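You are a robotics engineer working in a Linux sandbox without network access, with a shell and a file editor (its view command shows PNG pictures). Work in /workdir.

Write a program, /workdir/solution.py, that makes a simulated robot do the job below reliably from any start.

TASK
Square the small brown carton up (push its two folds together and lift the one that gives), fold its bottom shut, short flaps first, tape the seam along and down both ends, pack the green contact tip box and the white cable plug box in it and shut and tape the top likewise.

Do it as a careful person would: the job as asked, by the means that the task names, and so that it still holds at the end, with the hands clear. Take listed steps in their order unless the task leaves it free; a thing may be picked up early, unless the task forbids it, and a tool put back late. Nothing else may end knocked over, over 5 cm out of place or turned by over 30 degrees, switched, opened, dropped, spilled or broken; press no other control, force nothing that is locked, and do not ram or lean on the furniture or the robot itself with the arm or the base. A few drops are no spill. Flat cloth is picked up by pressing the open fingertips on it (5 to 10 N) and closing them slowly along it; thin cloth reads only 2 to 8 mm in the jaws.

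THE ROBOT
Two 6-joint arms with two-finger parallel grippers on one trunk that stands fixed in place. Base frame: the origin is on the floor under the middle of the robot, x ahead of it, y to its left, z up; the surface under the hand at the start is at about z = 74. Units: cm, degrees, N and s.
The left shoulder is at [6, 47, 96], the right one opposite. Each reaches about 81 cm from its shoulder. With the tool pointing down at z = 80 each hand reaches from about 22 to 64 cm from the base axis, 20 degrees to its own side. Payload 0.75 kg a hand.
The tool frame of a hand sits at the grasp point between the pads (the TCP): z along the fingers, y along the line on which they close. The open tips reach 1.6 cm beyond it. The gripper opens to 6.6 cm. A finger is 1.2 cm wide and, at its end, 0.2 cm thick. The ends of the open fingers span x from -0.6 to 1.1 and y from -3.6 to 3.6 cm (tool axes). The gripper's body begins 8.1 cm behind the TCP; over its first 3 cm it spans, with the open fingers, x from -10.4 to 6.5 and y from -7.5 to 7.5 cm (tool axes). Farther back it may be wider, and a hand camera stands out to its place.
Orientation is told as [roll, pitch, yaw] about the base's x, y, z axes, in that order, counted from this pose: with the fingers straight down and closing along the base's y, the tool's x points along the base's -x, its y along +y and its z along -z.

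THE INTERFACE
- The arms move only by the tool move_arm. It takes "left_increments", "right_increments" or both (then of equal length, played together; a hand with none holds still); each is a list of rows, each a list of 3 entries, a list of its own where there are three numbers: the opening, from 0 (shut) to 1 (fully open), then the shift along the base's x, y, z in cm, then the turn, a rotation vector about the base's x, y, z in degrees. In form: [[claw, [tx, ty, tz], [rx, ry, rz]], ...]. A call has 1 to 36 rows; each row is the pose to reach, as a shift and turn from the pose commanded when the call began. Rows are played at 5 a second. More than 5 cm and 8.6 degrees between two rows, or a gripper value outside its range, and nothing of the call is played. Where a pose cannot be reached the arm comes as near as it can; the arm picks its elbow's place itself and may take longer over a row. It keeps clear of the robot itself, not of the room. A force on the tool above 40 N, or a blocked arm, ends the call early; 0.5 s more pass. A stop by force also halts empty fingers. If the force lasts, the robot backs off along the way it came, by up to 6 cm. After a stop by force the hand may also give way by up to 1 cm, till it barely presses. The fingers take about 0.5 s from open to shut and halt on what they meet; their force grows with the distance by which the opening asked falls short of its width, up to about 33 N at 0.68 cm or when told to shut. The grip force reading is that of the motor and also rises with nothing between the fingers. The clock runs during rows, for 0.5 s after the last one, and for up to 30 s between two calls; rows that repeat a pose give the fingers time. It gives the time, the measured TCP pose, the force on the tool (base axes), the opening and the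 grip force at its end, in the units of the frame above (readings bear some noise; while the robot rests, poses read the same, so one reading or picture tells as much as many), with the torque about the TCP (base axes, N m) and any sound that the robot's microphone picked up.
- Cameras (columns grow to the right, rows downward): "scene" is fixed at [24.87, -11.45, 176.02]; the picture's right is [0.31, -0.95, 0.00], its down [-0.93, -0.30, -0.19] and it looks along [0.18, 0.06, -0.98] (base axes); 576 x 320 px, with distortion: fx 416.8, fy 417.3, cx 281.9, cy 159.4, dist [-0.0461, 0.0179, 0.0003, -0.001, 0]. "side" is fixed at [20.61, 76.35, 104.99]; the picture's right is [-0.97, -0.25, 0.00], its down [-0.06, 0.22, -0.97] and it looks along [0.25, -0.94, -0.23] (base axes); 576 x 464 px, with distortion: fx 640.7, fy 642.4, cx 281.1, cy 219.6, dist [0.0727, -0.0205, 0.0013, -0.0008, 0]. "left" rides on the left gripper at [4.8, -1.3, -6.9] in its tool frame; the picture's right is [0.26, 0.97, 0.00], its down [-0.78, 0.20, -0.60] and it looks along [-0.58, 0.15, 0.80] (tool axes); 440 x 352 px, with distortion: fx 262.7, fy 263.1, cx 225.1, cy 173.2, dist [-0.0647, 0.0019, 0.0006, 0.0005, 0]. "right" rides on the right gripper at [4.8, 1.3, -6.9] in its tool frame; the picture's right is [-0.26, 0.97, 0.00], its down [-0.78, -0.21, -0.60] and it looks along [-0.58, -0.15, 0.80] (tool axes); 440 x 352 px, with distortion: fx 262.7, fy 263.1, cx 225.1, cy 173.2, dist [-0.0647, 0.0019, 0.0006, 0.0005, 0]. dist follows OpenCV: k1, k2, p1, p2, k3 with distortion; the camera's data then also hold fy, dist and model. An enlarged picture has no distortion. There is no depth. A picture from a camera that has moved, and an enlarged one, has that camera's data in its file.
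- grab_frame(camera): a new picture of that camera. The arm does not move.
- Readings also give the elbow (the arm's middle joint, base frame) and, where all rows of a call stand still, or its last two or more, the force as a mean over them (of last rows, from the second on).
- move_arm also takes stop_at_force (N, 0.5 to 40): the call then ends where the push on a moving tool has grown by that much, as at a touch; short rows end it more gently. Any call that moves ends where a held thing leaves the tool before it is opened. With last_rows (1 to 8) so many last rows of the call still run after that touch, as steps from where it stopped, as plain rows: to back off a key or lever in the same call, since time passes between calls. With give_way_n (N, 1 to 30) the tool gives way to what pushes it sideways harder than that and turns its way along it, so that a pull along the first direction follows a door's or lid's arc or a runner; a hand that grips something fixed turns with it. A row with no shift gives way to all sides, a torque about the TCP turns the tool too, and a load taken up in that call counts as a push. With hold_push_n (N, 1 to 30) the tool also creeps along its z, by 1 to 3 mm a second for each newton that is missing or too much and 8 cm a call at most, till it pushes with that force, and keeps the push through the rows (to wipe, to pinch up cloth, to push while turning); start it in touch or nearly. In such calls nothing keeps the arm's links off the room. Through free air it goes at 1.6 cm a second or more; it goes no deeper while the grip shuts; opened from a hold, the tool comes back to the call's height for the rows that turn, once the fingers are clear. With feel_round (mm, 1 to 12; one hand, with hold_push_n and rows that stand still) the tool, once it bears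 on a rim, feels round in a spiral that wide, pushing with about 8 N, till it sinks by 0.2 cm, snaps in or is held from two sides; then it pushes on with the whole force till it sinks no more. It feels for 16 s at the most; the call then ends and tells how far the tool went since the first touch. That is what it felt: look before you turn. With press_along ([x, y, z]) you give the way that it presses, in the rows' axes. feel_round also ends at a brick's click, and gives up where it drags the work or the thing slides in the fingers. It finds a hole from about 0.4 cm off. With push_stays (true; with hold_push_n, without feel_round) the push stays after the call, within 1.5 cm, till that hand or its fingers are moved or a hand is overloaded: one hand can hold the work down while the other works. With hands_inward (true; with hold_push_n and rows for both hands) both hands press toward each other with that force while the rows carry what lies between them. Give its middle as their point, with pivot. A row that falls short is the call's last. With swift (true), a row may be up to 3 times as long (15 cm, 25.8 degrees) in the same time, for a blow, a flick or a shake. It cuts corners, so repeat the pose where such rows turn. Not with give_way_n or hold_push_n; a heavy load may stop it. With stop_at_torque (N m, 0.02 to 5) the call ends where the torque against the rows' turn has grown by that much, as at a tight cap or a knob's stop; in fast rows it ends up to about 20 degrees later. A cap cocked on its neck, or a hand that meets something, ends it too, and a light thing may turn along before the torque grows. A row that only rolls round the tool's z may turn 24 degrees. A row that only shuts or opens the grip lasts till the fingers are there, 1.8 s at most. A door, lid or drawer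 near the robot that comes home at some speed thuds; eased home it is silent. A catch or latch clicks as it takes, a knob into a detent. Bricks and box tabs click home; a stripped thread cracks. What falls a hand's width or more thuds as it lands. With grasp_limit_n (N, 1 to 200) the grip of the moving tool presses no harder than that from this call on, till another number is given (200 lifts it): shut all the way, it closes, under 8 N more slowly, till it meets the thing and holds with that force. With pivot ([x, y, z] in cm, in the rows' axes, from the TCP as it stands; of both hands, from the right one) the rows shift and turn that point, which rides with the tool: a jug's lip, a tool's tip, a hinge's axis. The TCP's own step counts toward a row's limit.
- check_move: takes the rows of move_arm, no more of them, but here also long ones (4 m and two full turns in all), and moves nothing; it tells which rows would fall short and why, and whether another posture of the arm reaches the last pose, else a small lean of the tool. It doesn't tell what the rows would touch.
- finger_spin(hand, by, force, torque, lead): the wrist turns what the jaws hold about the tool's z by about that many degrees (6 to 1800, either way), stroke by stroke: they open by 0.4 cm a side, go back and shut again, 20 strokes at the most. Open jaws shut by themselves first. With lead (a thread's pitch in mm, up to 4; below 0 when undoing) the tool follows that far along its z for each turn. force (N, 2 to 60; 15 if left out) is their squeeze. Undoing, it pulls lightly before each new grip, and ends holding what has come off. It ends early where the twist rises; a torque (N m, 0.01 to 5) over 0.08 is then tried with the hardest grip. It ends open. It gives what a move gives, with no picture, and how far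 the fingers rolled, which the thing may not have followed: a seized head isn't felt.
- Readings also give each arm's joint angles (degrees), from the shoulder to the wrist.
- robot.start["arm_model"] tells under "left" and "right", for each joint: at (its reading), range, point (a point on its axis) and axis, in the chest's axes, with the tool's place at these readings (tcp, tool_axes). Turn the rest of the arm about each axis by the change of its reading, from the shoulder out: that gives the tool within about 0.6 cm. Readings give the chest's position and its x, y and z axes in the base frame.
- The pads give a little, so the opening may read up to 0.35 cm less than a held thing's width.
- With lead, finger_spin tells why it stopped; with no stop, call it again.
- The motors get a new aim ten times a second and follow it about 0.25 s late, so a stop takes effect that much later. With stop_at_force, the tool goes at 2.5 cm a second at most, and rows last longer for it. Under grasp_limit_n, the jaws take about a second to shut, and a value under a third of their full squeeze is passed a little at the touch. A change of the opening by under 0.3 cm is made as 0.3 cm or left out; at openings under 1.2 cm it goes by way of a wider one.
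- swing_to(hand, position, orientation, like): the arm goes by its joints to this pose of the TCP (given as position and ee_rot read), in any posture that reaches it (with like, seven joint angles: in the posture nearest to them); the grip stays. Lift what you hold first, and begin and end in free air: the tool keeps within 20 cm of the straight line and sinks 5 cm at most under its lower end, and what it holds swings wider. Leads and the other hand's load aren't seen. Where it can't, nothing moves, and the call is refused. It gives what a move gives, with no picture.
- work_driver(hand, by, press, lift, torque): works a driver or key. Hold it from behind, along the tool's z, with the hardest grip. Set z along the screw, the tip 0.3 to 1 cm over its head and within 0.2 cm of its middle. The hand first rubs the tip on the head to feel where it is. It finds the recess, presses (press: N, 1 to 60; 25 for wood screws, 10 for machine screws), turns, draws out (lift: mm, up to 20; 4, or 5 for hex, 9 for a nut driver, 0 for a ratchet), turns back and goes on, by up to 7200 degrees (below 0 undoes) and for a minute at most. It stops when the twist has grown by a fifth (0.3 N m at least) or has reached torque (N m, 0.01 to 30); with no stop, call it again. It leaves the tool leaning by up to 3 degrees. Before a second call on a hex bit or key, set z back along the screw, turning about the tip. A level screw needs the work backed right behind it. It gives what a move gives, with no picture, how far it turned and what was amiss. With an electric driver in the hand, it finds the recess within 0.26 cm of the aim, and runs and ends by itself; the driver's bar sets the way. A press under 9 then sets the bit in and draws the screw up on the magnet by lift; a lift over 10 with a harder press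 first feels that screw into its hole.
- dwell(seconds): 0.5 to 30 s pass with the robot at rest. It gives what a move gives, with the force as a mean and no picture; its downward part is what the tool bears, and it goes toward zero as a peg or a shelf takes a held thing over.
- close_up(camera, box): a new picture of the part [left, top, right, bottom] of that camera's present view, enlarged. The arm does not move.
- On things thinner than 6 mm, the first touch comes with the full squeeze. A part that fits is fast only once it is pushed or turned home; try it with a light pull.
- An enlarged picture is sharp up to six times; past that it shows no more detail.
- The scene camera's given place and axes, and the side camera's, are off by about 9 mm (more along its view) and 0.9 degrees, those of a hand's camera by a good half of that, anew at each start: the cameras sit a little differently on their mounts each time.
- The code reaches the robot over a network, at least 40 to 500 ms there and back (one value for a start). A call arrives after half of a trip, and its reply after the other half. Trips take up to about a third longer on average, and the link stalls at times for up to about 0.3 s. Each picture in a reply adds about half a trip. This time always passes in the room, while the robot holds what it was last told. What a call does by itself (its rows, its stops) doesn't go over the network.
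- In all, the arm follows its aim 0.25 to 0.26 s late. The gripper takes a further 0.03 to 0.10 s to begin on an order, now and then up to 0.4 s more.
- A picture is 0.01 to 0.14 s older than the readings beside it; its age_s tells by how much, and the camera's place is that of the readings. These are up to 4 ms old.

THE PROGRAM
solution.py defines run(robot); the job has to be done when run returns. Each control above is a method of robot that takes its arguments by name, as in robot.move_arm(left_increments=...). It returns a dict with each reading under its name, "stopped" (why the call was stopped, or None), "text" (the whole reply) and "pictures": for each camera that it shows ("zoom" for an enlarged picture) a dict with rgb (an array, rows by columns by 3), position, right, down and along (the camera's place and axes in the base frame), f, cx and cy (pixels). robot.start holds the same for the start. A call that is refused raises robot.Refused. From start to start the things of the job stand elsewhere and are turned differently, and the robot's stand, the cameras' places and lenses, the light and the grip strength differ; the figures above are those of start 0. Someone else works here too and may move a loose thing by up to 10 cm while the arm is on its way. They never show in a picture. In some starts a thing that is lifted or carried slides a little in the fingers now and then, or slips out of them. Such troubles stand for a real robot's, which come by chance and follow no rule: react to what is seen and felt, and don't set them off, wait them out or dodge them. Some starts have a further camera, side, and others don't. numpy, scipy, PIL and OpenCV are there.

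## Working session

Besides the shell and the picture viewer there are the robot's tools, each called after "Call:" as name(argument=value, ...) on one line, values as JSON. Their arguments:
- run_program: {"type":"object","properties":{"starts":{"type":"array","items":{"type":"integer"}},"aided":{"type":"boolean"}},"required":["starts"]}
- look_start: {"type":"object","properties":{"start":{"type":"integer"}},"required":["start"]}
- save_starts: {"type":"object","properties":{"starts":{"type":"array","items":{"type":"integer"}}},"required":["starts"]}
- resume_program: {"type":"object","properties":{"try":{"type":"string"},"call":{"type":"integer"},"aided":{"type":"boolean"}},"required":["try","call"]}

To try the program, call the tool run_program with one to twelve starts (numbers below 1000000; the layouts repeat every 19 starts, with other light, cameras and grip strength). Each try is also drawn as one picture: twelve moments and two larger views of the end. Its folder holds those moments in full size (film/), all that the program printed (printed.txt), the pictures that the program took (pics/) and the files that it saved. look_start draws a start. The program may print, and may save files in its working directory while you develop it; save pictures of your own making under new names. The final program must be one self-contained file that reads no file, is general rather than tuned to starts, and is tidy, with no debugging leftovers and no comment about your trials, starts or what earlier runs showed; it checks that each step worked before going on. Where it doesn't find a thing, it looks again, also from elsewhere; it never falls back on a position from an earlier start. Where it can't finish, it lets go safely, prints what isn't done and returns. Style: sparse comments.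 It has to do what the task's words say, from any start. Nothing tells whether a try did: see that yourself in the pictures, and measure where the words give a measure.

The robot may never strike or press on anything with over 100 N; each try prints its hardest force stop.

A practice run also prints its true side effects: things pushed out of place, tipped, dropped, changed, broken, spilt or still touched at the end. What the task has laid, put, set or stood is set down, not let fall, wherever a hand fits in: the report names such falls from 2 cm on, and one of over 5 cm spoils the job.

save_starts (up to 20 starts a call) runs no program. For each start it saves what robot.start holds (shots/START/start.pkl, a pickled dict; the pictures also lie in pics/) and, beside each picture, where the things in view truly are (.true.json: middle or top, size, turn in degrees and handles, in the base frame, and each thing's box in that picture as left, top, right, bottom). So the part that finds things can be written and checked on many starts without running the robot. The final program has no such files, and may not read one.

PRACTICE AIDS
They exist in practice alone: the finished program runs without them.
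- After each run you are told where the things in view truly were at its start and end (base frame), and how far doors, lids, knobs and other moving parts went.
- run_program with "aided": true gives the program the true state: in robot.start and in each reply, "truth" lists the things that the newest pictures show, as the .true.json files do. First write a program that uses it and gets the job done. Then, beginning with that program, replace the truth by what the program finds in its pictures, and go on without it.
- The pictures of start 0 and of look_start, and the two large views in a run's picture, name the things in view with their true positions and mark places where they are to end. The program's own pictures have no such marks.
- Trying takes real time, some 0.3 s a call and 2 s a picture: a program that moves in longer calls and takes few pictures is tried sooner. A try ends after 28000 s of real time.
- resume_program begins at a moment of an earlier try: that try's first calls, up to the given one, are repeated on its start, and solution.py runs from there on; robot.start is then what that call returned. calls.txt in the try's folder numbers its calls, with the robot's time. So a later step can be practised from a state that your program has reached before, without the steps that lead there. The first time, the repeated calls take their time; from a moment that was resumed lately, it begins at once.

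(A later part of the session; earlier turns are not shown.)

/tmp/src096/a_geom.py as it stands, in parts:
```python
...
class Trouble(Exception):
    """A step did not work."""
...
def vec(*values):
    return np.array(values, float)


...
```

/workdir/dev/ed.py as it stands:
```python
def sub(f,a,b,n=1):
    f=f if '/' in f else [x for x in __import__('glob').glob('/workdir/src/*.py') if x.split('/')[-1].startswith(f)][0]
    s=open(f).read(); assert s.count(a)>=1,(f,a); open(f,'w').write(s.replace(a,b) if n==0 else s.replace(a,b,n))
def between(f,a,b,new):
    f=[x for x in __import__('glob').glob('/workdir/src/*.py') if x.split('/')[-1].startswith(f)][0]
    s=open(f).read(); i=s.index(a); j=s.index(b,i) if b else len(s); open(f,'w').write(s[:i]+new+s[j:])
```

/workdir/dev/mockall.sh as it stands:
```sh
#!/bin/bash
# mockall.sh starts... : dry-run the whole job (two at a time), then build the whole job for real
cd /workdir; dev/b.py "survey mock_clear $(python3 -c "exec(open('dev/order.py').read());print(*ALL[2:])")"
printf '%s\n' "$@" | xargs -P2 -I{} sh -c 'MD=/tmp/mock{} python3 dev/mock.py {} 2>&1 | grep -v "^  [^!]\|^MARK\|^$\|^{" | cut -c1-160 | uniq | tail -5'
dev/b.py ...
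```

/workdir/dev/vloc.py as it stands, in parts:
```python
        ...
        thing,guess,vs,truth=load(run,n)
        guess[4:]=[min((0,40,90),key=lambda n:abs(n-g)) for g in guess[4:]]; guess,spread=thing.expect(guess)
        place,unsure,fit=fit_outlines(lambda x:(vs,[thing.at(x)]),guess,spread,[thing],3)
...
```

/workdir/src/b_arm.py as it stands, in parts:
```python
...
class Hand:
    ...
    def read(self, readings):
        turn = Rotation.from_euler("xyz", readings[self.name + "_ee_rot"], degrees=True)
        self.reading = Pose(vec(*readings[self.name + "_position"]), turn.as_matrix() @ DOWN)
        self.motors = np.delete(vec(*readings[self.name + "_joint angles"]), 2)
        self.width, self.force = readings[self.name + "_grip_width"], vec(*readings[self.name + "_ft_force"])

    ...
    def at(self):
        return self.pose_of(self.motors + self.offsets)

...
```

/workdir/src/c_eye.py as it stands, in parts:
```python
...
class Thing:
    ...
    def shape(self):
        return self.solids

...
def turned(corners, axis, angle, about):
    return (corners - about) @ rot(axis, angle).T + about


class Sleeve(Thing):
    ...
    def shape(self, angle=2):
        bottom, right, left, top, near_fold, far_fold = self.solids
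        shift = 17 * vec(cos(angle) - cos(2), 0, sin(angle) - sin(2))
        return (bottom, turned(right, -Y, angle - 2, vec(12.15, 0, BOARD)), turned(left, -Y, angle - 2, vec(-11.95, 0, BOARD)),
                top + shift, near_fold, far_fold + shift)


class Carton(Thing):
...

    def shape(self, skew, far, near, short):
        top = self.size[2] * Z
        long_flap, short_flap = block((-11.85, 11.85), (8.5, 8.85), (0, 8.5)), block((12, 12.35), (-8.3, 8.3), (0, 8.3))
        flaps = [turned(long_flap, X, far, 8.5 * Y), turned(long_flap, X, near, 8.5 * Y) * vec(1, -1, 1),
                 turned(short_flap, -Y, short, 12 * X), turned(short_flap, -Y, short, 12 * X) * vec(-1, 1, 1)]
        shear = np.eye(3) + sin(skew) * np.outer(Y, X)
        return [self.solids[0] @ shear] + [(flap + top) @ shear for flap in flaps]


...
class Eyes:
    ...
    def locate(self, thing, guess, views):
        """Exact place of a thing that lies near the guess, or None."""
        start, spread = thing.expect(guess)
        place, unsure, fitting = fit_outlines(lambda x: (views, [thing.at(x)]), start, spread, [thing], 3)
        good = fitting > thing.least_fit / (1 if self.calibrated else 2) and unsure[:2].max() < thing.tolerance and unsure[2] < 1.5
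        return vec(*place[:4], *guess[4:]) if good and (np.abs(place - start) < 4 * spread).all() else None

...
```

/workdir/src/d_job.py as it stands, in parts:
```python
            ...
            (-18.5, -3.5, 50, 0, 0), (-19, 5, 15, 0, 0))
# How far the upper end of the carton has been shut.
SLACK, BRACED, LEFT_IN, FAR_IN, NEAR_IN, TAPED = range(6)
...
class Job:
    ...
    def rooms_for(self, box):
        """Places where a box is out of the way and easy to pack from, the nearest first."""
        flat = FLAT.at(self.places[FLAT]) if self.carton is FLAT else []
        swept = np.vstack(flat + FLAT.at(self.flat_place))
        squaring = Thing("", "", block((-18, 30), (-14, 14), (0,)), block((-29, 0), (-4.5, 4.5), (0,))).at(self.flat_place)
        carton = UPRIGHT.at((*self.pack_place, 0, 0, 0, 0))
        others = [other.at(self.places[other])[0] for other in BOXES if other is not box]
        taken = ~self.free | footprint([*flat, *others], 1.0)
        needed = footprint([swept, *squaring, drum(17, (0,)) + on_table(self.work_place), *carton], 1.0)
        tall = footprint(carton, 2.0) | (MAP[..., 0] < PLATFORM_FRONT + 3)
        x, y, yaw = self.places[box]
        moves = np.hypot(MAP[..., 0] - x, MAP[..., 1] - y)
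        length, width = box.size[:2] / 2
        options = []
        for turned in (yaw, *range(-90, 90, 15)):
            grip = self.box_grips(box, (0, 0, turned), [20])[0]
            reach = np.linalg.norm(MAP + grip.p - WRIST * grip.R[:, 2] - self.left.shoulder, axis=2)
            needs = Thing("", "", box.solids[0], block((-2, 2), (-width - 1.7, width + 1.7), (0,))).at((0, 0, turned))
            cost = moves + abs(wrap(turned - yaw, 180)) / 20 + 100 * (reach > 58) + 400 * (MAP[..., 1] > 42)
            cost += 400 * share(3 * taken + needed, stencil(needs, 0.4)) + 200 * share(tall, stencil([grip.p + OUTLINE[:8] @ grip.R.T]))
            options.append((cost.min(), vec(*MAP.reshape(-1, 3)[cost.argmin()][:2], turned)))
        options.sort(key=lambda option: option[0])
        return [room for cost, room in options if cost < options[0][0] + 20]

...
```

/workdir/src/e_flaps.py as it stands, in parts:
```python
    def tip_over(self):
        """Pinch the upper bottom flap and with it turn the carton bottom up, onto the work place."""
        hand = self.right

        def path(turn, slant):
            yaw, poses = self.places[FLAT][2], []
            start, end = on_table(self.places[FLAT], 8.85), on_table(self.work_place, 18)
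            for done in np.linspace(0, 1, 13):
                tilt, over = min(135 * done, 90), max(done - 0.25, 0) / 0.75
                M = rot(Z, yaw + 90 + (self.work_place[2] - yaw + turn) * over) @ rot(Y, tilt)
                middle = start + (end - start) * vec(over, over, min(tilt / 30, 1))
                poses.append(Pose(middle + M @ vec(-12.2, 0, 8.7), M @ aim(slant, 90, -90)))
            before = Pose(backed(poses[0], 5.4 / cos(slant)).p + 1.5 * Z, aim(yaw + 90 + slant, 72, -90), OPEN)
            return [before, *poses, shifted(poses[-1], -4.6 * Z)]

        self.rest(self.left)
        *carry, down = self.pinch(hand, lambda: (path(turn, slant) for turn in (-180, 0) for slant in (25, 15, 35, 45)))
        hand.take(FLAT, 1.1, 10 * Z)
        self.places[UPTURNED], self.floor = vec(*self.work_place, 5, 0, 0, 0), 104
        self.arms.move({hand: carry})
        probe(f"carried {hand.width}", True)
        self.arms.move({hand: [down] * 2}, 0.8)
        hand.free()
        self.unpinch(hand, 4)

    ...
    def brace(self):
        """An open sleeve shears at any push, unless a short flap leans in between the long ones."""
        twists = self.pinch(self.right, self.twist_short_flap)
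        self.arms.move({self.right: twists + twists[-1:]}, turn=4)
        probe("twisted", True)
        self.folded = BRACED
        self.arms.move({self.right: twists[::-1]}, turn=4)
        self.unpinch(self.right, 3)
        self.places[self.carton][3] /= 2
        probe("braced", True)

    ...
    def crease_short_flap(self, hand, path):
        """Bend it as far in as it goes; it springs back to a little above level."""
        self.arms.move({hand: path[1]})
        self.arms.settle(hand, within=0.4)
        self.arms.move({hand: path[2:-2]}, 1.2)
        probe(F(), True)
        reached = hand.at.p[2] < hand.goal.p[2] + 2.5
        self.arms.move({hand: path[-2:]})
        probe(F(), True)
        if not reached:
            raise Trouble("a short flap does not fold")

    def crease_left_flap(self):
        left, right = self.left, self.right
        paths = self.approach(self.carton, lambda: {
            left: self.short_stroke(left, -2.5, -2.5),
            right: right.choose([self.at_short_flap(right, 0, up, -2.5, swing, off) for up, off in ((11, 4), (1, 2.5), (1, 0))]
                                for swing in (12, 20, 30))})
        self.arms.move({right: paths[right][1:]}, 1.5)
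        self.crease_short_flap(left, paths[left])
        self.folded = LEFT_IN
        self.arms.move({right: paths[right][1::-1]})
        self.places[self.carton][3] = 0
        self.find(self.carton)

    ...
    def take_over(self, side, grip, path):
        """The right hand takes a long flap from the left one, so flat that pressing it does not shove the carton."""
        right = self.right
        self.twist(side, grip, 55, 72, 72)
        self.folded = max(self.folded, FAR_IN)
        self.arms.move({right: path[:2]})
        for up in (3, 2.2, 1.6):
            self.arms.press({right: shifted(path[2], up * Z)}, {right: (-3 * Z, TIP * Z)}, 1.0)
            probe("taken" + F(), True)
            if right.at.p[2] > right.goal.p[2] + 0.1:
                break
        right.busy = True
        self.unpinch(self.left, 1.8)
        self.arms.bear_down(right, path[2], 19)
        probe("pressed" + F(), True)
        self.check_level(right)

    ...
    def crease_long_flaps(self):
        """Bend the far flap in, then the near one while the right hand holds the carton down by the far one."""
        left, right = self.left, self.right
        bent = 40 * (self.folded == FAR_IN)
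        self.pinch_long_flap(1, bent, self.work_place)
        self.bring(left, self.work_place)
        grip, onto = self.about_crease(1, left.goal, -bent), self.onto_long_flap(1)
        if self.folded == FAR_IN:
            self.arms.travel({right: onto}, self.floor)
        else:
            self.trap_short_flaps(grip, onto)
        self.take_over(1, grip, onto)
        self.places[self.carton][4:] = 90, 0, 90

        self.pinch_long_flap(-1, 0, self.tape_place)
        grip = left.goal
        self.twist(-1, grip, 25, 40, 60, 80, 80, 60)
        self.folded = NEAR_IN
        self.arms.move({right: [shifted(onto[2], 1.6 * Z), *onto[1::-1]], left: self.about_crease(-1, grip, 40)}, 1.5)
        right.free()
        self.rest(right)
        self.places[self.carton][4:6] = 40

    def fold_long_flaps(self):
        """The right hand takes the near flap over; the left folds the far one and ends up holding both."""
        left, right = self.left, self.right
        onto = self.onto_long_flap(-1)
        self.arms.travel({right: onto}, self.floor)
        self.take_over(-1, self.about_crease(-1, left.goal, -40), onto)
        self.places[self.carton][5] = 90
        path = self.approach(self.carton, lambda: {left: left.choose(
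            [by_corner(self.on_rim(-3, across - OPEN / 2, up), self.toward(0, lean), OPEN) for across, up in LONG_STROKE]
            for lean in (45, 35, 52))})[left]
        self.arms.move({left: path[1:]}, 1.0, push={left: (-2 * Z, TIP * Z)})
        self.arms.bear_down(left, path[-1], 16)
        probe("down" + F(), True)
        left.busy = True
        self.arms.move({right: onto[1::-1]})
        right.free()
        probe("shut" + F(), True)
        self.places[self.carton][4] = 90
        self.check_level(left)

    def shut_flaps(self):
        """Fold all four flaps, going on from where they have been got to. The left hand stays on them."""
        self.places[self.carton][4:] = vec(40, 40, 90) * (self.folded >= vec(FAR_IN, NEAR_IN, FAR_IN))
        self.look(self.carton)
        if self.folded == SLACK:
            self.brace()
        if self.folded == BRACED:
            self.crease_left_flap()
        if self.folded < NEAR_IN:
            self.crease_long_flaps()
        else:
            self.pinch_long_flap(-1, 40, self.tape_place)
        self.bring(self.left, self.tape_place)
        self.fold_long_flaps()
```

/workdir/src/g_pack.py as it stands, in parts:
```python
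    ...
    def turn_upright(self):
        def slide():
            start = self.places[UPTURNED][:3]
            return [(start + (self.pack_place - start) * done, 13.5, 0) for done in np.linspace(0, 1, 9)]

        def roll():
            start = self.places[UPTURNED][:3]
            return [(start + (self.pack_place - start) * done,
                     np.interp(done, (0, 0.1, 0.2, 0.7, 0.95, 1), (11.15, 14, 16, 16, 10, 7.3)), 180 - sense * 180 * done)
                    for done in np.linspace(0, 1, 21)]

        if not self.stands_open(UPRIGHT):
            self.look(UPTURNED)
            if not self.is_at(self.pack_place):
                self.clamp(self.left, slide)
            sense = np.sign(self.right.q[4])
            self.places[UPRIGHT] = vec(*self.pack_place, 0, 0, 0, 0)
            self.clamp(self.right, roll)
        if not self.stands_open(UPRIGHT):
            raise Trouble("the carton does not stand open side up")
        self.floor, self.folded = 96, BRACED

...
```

View /workdir/m1.png

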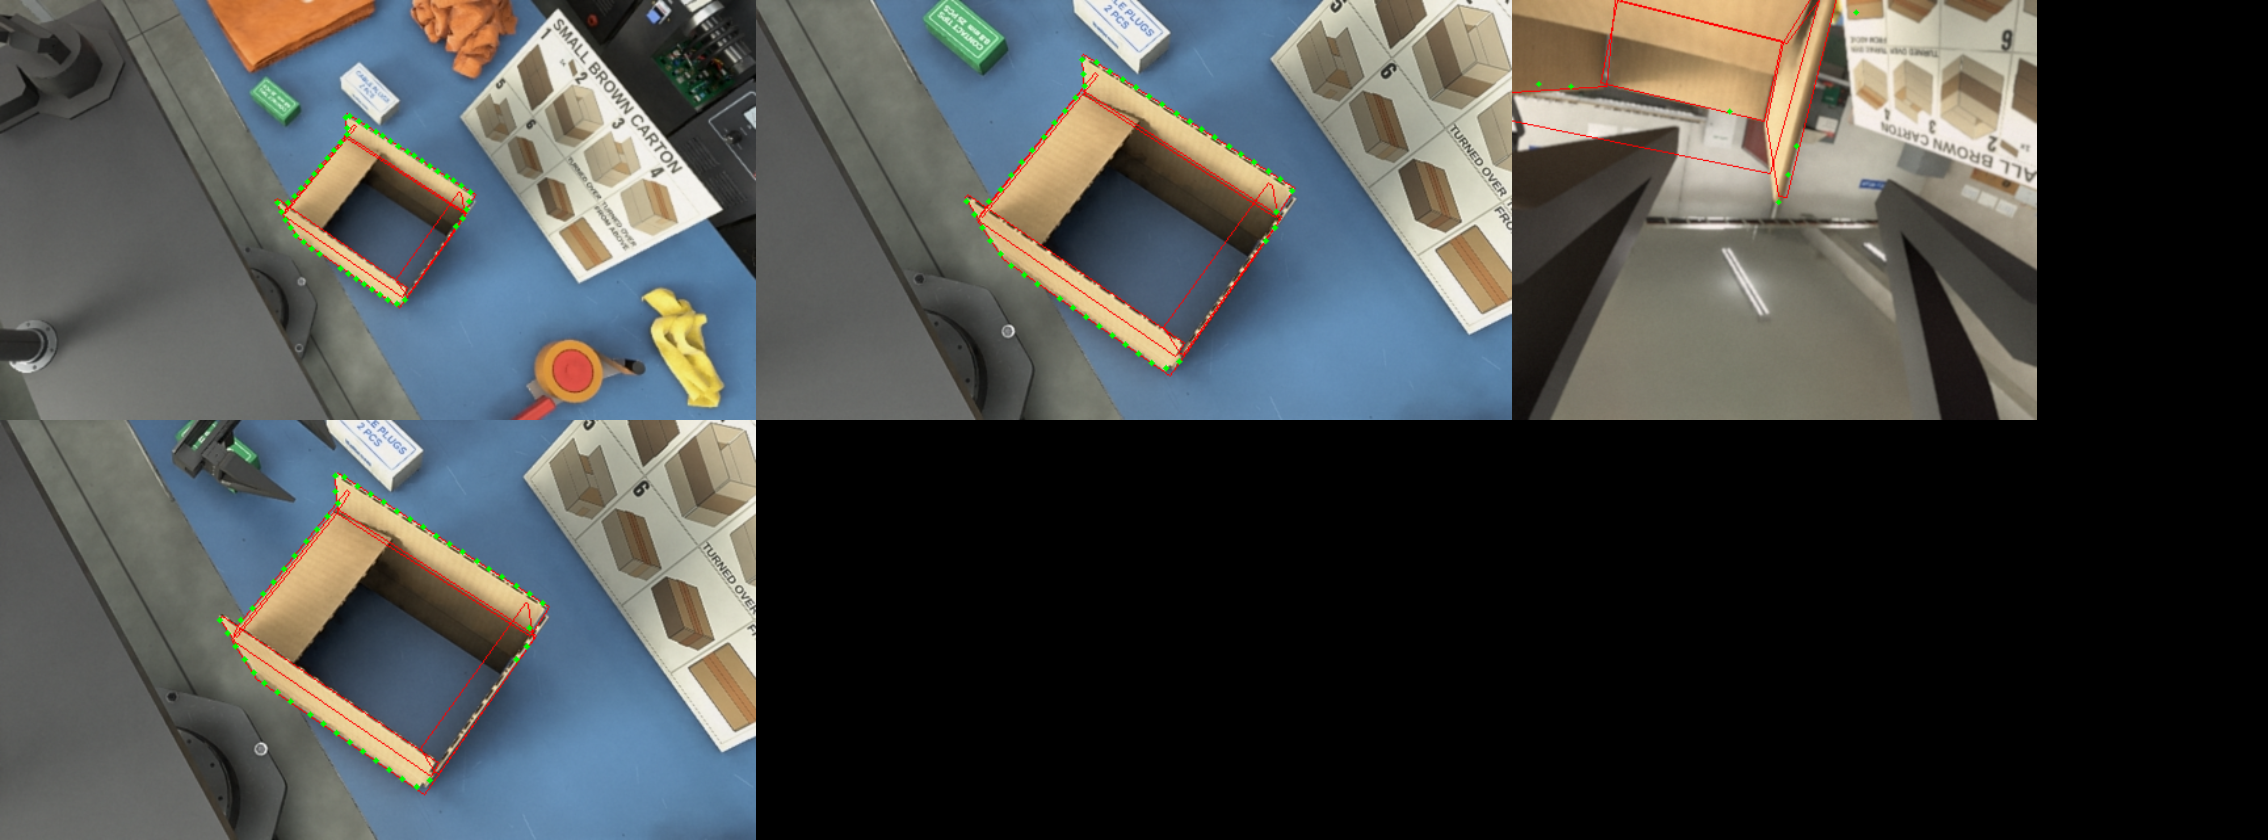

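```bash
cd /workdir && python3 - <<'EOF'
exec(open('dev/ed.py').read())
sub('c_',"def shape(self, skew, far, near, short):","def shape(self, skew, far, near, left, right):")
sub('c_',"turned(short_flap, -Y, short, 12 * X), turned(short_flap, -Y, short, 12 * X) * vec(-1, 1, 1)]","turned(short_flap, -Y, right, 12 * X), turned(short_flap, -Y, left, 12 * X) * vec(-1, 1, 1)]")
sub('c_',"(np.abs(place - start) < 4 * spread).all()","(np.abs(place - start) < 4 * spread)[:4].all()")
sub('d_',"UPRIGHT.at((*self.pack_place, 0, 0, 0, 0))","UPRIGHT.at((*self.pack_place, *UNFOLDED))")
sub('d_',"# How far the upper","""# After x, y and yaw, a standing carton's place tells its skew and the angles of these flaps.
FAR, NEAR, LEFT, RIGHT = range(4, 8)
UNFOLDED = (0, 0, 0, 0, 0)
# How far the upper""")
sub('e_',"vec(*self.work_place, 5, 0, 0, 0), 104","vec(*self.work_place, *UNFOLDED), 104")
sub('g_',"vec(*self.pack_place, 0, 0, 0, 0)","vec(*self.pack_place, *UNFOLDED)")
sub('e_',"        self.folded = BRACED\n","        self.folded, self.places[self.carton][LEFT] = BRACED, 24\n")
sub('e_',"        self.places[self.carton][3] /= 2\n","")
sub('e_',"""        if not reached:
            raise Trouble("a short flap does not fold")
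""","""        if not reached:
            raise Trouble("a short flap does not fold")
        self.places[self.carton][LEFT if hand is self.left else RIGHT] = 62
""")
sub('e_',"        self.places[self.carton][3] = 0\n","")
sub('e_',"        self.folded = max(self.folded, FAR_IN)\n","        self.folded = max(self.folded, FAR_IN)\n        self.places[self.carton][[FAR if side > 0 else NEAR, LEFT, RIGHT]] = 90\n")
sub('e_',"        self.places[self.carton][4:] = 90, 0, 90\n","")
sub('e_',"        self.folded = NEAR_IN\n","        self.folded, self.places[self.carton][[FAR, NEAR]] = NEAR_IN, 40\n")
sub('e_',"        self.places[self.carton][4:6] = 40\n","")
sub('e_',"        self.places[self.carton][5] = 90\n","")
sub('e_',"self.places[self.carton][4] = 90","self.places[self.carton][FAR] = 90")
sub('e_',"        self.places[self.carton][4:] = vec(40, 40, 90) * (self.folded >= vec(FAR_IN, NEAR_IN, FAR_IN))\n","        self.places[self.carton][[FAR, NEAR]] = 40 * (self.folded >= vec(FAR_IN, NEAR_IN))\n")
sub('dev/vloc.py',"guess[4:]=[min((0,40,90),key=lambda n:abs(n-g)) for g in guess[4:]]; ","")
EOF
grep -n "\[4\|\[5\]" src/[d-g]*.py; dev/mockall.sh 0 8
```

```text
src/f_tape.py:61:        return step[3] * heading(self.places[self.carton][2]) + step[4] * Z
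src/g_pack.py:54:            sense = np.sign(self.right.q[4])
== 8 rows 4513
== 0 rows 4537
```

```bash
cd /workdir && wc -l src/*.py solution.py && ls runs 2>/dev/null | tail -5; ls
```

```text
   113 src/a_geom.py
   327 src/b_arm.py
   373 src/c_eye.py
   453 src/d_job.py
   158 src/dev_head.py
   270 src/e_flaps.py
   210 src/f_tape.py
   105 src/g_pack.py
    17 src/h_run.py
  2027 solution.py
  4053 total
096_start4
096_start5
096_start6
096_start7
096_start9
__pycache__
dev
m1.png
m2.png
pics
runs
shots
solution.py
src
start0
```

Call:
run_program(starts=[1,8,10,12,14,15,16,17,18,3,9,5], aided=true)

```text
start 1: the program ran to its end; ended at 1245 s after 798 calls; force stops 0; side effects: none; picture: runs/097_start1/film.png
truly, at the start (base frame, cm): green contact tip box middle [46.7, 13.8, 75.7], turned 57.0 degrees; small brown carton inside top [44.1, -10.1, 82.8], turned -72.0 degrees; white cable plug box middle [58.4, 14.1, 76.2], turned 93.0 degrees; small brown carton front bottom flap middle [39.4, -11.6, 74.2], turned to 0.0 degrees (shut 90.0, open 0.0); small brown carton left bottom flap middle [38.7, -8.2, 74.9], turned to 0.0 degrees (shut 90.0, open 0.0); small brown carton back bottom flap middle [44.5, -27.8, 75.2], turned to 0.0 degrees (shut 90.0, open 0.0); small brown carton left wall middle [47.3, -5.4, 74.9], turned to 2.0 degrees (shut 90.0, open 0.0); small brown carton right bottom flap middle [46.0, -31.0, 74.5], turned to -0.0 degrees (shut 90.0, open 0.0); small brown carton back wall middle [53.5, -25.0, 75.2], turned to 178.0 degrees (shut 90.0, open 0.0); small brown carton right wall middle [54.6, -28.3, 74.5], turned to 2.0 degrees (shut 90.0, open 0.0); small brown carton left top flap middle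 [55.8, -2.7, 74.9], turned to 0.0 degrees (shut 90.0, open 0.0); small brown carton front top flap middle [57.3, -5.9, 74.2], turned to 0.0 degrees (shut 90.0, open 0.0); small brown carton back top flap middle [62.4, -22.1, 75.2], turned to 0.0 degrees (shut 90.0, open 0.0); small brown carton right top flap middle [63.1, -25.6, 74.5], turned to -0.0 degrees (shut 90.0, open 0.0); folded orange t-shirt middle [61.0, 46.6, 76.9], turned -89.0 degrees; folded orange t-shirt middle [61.6, 45.8, 74.9], turned -91.0 degrees
truly, at the end (base frame, cm): small brown carton middle [40.5, -19.2, 79.2], turned 129.0 degrees; green contact tip box middle [50.3, -11.1, 76.5], turned 129.0 degrees; small brown carton inside top [47.2, -13.7, 74.8], turned 129.0 degrees; white cable plug box middle [44.4, -16.5, 77.0], turned 130.0 degrees
truly, parts that move: small brown carton front bottom flap turns from 90 (shut) to 0 (open) degrees: 0 at the start, -0.8 to 90.3 on the way, 90 at the end; small brown carton left bottom flap turns from 90 (shut) to 0 (open) degrees: 0 at the start, 0 to 119.6 on the way, 89.7 at the end; small brown carton back bottom flap turns from 90 (shut) to 0 (open) degrees: 0 at the start, -2.7 to 90.3 on the way, 90 at the end; small brown carton left wall turns from 90 (shut) to 0 (open) degrees: 2 at the start, 2 to 135 on the way, 88.8 at the end; small brown carton right bottom flap turns from 90 (shut) to 0 (open) degrees: -0 at the start, -0 to 117.9 on the way, 89.7 at the end; small brown carton back wall turns from 90 (shut) to 0 (open) degrees: 178 at the start, 45 to 178 on the way, 91.2 at the end; small brown carton right wall turns from 90 (shut) to 0 (open) degrees: 2 at the start, 2 to 135 on the way, 88.8 at the end; small brown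 carton left top flap turns from 90 (shut) to 0 (open) degrees: 0 at the start, 0 to 119.1 on the way, 90 at the end
Trying again: the left hand cannot reach its work.

start 8: the program ran to its end; ended at 1967 s after 1251 calls; force stops 0; side effects: sp carton front bottom is still touched; sp gun is still touched; picture: runs/097_start8/film.png
truly, at the start (base frame, cm): small brown carton middle [48.9, -16.8, 74.2], turned -89.0 degrees; green contact tip box middle [37.9, 17.2, 75.7], turned 162.0 degrees; small brown carton inside top [44.4, -16.9, 82.8], turned -89.0 degrees; white cable plug box middle [54.4, 11.9, 76.2], turned 53.0 degrees; small brown carton back bottom flap middle [39.8, -33.9, 75.2], turned to 0.0 degrees (shut 90.0, open 0.0); small brown carton front bottom flap middle [39.5, -16.9, 74.2], turned to 0.0 degrees (shut 90.0, open 0.0); small brown carton left bottom flap middle [39.8, -13.4, 74.9], turned to 0.0 degrees (shut 90.0, open 0.0); small brown carton back wall middle [49.2, -33.7, 75.2], turned to 178.0 degrees (shut 90.0, open 0.0); small brown carton left wall middle [48.8, -13.3, 74.9], turned to 2.0 degrees (shut 90.0, open 0.0); small brown carton back top flap middle [58.6, -33.6, 75.2], turned to 0.0 degrees (shut 90.0, open 0.0); small brown carton front top flap middle [58.3, -16.6, 74.2], turned to 0.0 degrees (shut 90.0, open 0.0); small brown carton left top flap middle [57.8, -13.1, 74.9], turned to 0.0 degrees (shut 90.0, open 0.0); red tape gun middle [46.5, -58.0, 76.9], turned 9.0 degrees; carton leaflet middle [78.9, -17.9, 87.3], turned -104.0 degrees
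truly, at the end (base frame, cm): small brown carton middle [41.9, -12.5, 87.3], turned 124.0 degrees; green contact tip box middle [37.2, 21.7, 75.7], turned 166.0 degrees; small brown carton inside top [34.8, -17.4, 91.8], turned 124.0 degrees; white cable plug box middle [54.3, 18.8, 76.2], turned -105.0 degrees; red tape gun middle [22.4, -0.4, 102.5], turned -73.0 degrees; small brown carton right bottom flap middle [30.2, -10.8, 92.0], turned to 89.9 degrees (shut 90.0, open 0.0); small brown carton front bottom flap middle [38.4, -14.9, 92.3], turned to 90.2 degrees (shut 90.0, open 0.0); small brown carton right wall middle [27.8, -7.3, 87.3], turned to 89.2 degrees (shut 90.0, open 0.0); small brown carton back bottom flap middle [31.1, -19.7, 92.5], turned to 89.1 degrees (shut 90.0, open 0.0); small brown carton front top flap middle [43.0, -11.8, 78.1], turned to -18.7 degrees (shut 90.0, open 0.0); small brown carton right top flap middle [27.7, -7.3, 78.3], turned to -0.0 degrees (shut 90.0, open 0.0); small brown carton left bottom flap middle [39.2, -23.8, 92.0], turned to 89.9 degrees (shut 90.0, open 0.0); small brown carton back wall middle [27.5, -22.1, 87.4], turned to 90.8 degrees (shut 90.0, open 0.0); small brown carton left wall middle [41.6, -27.4, 87.3], turned to 89.2 degrees (shut 90.0, open 0.0); small brown carton back top flap middle [28.3, -21.6, 78.2], turned to 15.1 degrees (shut 90.0, open 0.0); small brown carton left top flap middle [41.5, -27.4, 78.3], turned to -0.0 degrees (shut 90.0, open 0.0)
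truly, parts that move: small brown carton back bottom flap turns from 90 (shut) to 0 (open) degrees: 0 at the start, -2.7 to 90.3 on the way, 89.1 at the end; small brown carton front bottom flap turns from 90 (shut) to 0 (open) degrees: 0 at the start, 0 to 90.3 on the way, 90.2 at the end; small brown carton left bottom flap turns from 90 (shut) to 0 (open) degrees: 0 at the start, 0 to 119.1 on the way, 89.9 at the end; small brown carton back wall turns from 90 (shut) to 0 (open) degrees: 178 at the start, 45 to 178 on the way, 90.8 at the end; small brown carton left wall turns from 90 (shut) to 0 (open) degrees: 2 at the start, 2 to 135 on the way, 89.2 at the end; small brown carton back top flap turns from 90 (shut) to 0 (open) degrees: 0 at the start, -1.1 to 18.5 on the way, 15.1 at the end; small brown carton front top flap turns from 90 (shut) to 0 (open) degrees: 0 at the start, -18.7 to 2.1 on the way, -18.7 at the end; small brown carton left top flap turns from 90 (shut) to 0 (open) degrees: 0 at the start, 0 to 0 on the way, -0 at the end
Trying again: a thing slipped out of the fingers.
Trying again: the seam is not taped all along.

start 10: the program ran to its end; ended at 1287 s after 719 calls; force stops 0; side effects: none; picture: runs/097_start10/film.png
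truly, at the start (base frame, cm): small brown carton middle [49.6, -15.4, 74.2], turned -103.0 degrees; green contact tip box middle [36.6, 8.1, 75.7], turned 41.0 degrees; small brown carton inside top [45.3, -14.4, 82.8], turned -103.0 degrees; white cable plug box middle [55.5, 4.6, 76.2], turned -23.0 degrees; small brown carton back bottom flap middle [36.7, -29.9, 75.2], turned to 0.0 degrees (shut 90.0, open 0.0); small brown carton front bottom flap middle [40.5, -13.3, 74.2], turned to 0.0 degrees (shut 90.0, open 0.0); small brown carton left bottom flap middle [41.6, -10.0, 74.9], turned to 0.0 degrees (shut 90.0, open 0.0); small brown carton right bottom flap middle [36.3, -33.4, 74.5], turned to -0.0 degrees (shut 90.0, open 0.0); small brown carton back wall middle [45.8, -32.0, 75.2], turned to 178.0 degrees (shut 90.0, open 0.0); small brown carton left wall middle [50.4, -12.0, 74.9], turned to 2.0 degrees (shut 90.0, open 0.0); small brown carton back top flap middle [55.0, -34.1, 75.2], turned to 0.0 degrees (shut 90.0, open 0.0); small brown carton front top flap middle [58.8, -17.5, 74.2], turned to 0.0 degrees (shut 90.0, open 0.0); small brown carton left top flap middle [59.2, -14.0, 74.9], turned to 0.0 degrees (shut 90.0, open 0.0); folded orange t-shirt middle [51.0, 41.6, 76.9], turned -89.0 degrees; folded orange t-shirt middle [51.6, 40.8, 74.9], turned -91.0 degrees
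truly, at the end (base frame, cm): small brown carton middle [33.3, -21.7, 79.2], turned 131.0 degrees; green contact tip box middle [42.3, -13.2, 76.5], turned -47.0 degrees; small brown carton inside top [39.8, -16.0, 74.8], turned 131.0 degrees; white cable plug box middle [37.2, -18.5, 77.0], turned -48.0 degrees; red tape gun middle [48.3, -59.5, 76.9], turned -15.0 degrees; folded orange t-shirt middle [51.0, 41.6, 76.9], turned -89.0 degrees
truly, parts that move: small brown carton back bottom flap turns from 90 (shut) to 0 (open) degrees: 0 at the start, -2.6 to 90.3 on the way, 90 at the end; small brown carton front bottom flap turns from 90 (shut) to 0 (open) degrees: 0 at the start, -0.4 to 90.3 on the way, 90 at the end; small brown carton left bottom flap turns from 90 (shut) to 0 (open) degrees: 0 at the start, 0 to 120.1 on the way, 89.7 at the end; small brown carton right bottom flap turns from 90 (shut) to 0 (open) degrees: -0 at the start, -0.1 to 114.2 on the way, 89.7 at the end; small brown carton back wall turns from 90 (shut) to 0 (open) degrees: 178 at the start, 45 to 178 on the way, 91.2 at the end; small brown carton left wall turns from 90 (shut) to 0 (open) degrees: 2 at the start, 2 to 135 on the way, 88.8 at the end; small brown carton back top flap turns from 90 (shut) to 0 (open) degrees: 0 at the start, -1.6 to 90.3 on the way, 90.3 at the end; small brown carton front top flap turns from 90 (shut) to 0 (open) degrees: 0 at the start, -1.4 to 90.3 on the way, 90.2 at the end

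start 12: the program ran to its end; ended at 1918 s after 1060 calls; force stops 0; side effects: none; picture: runs/097_start12/film.png
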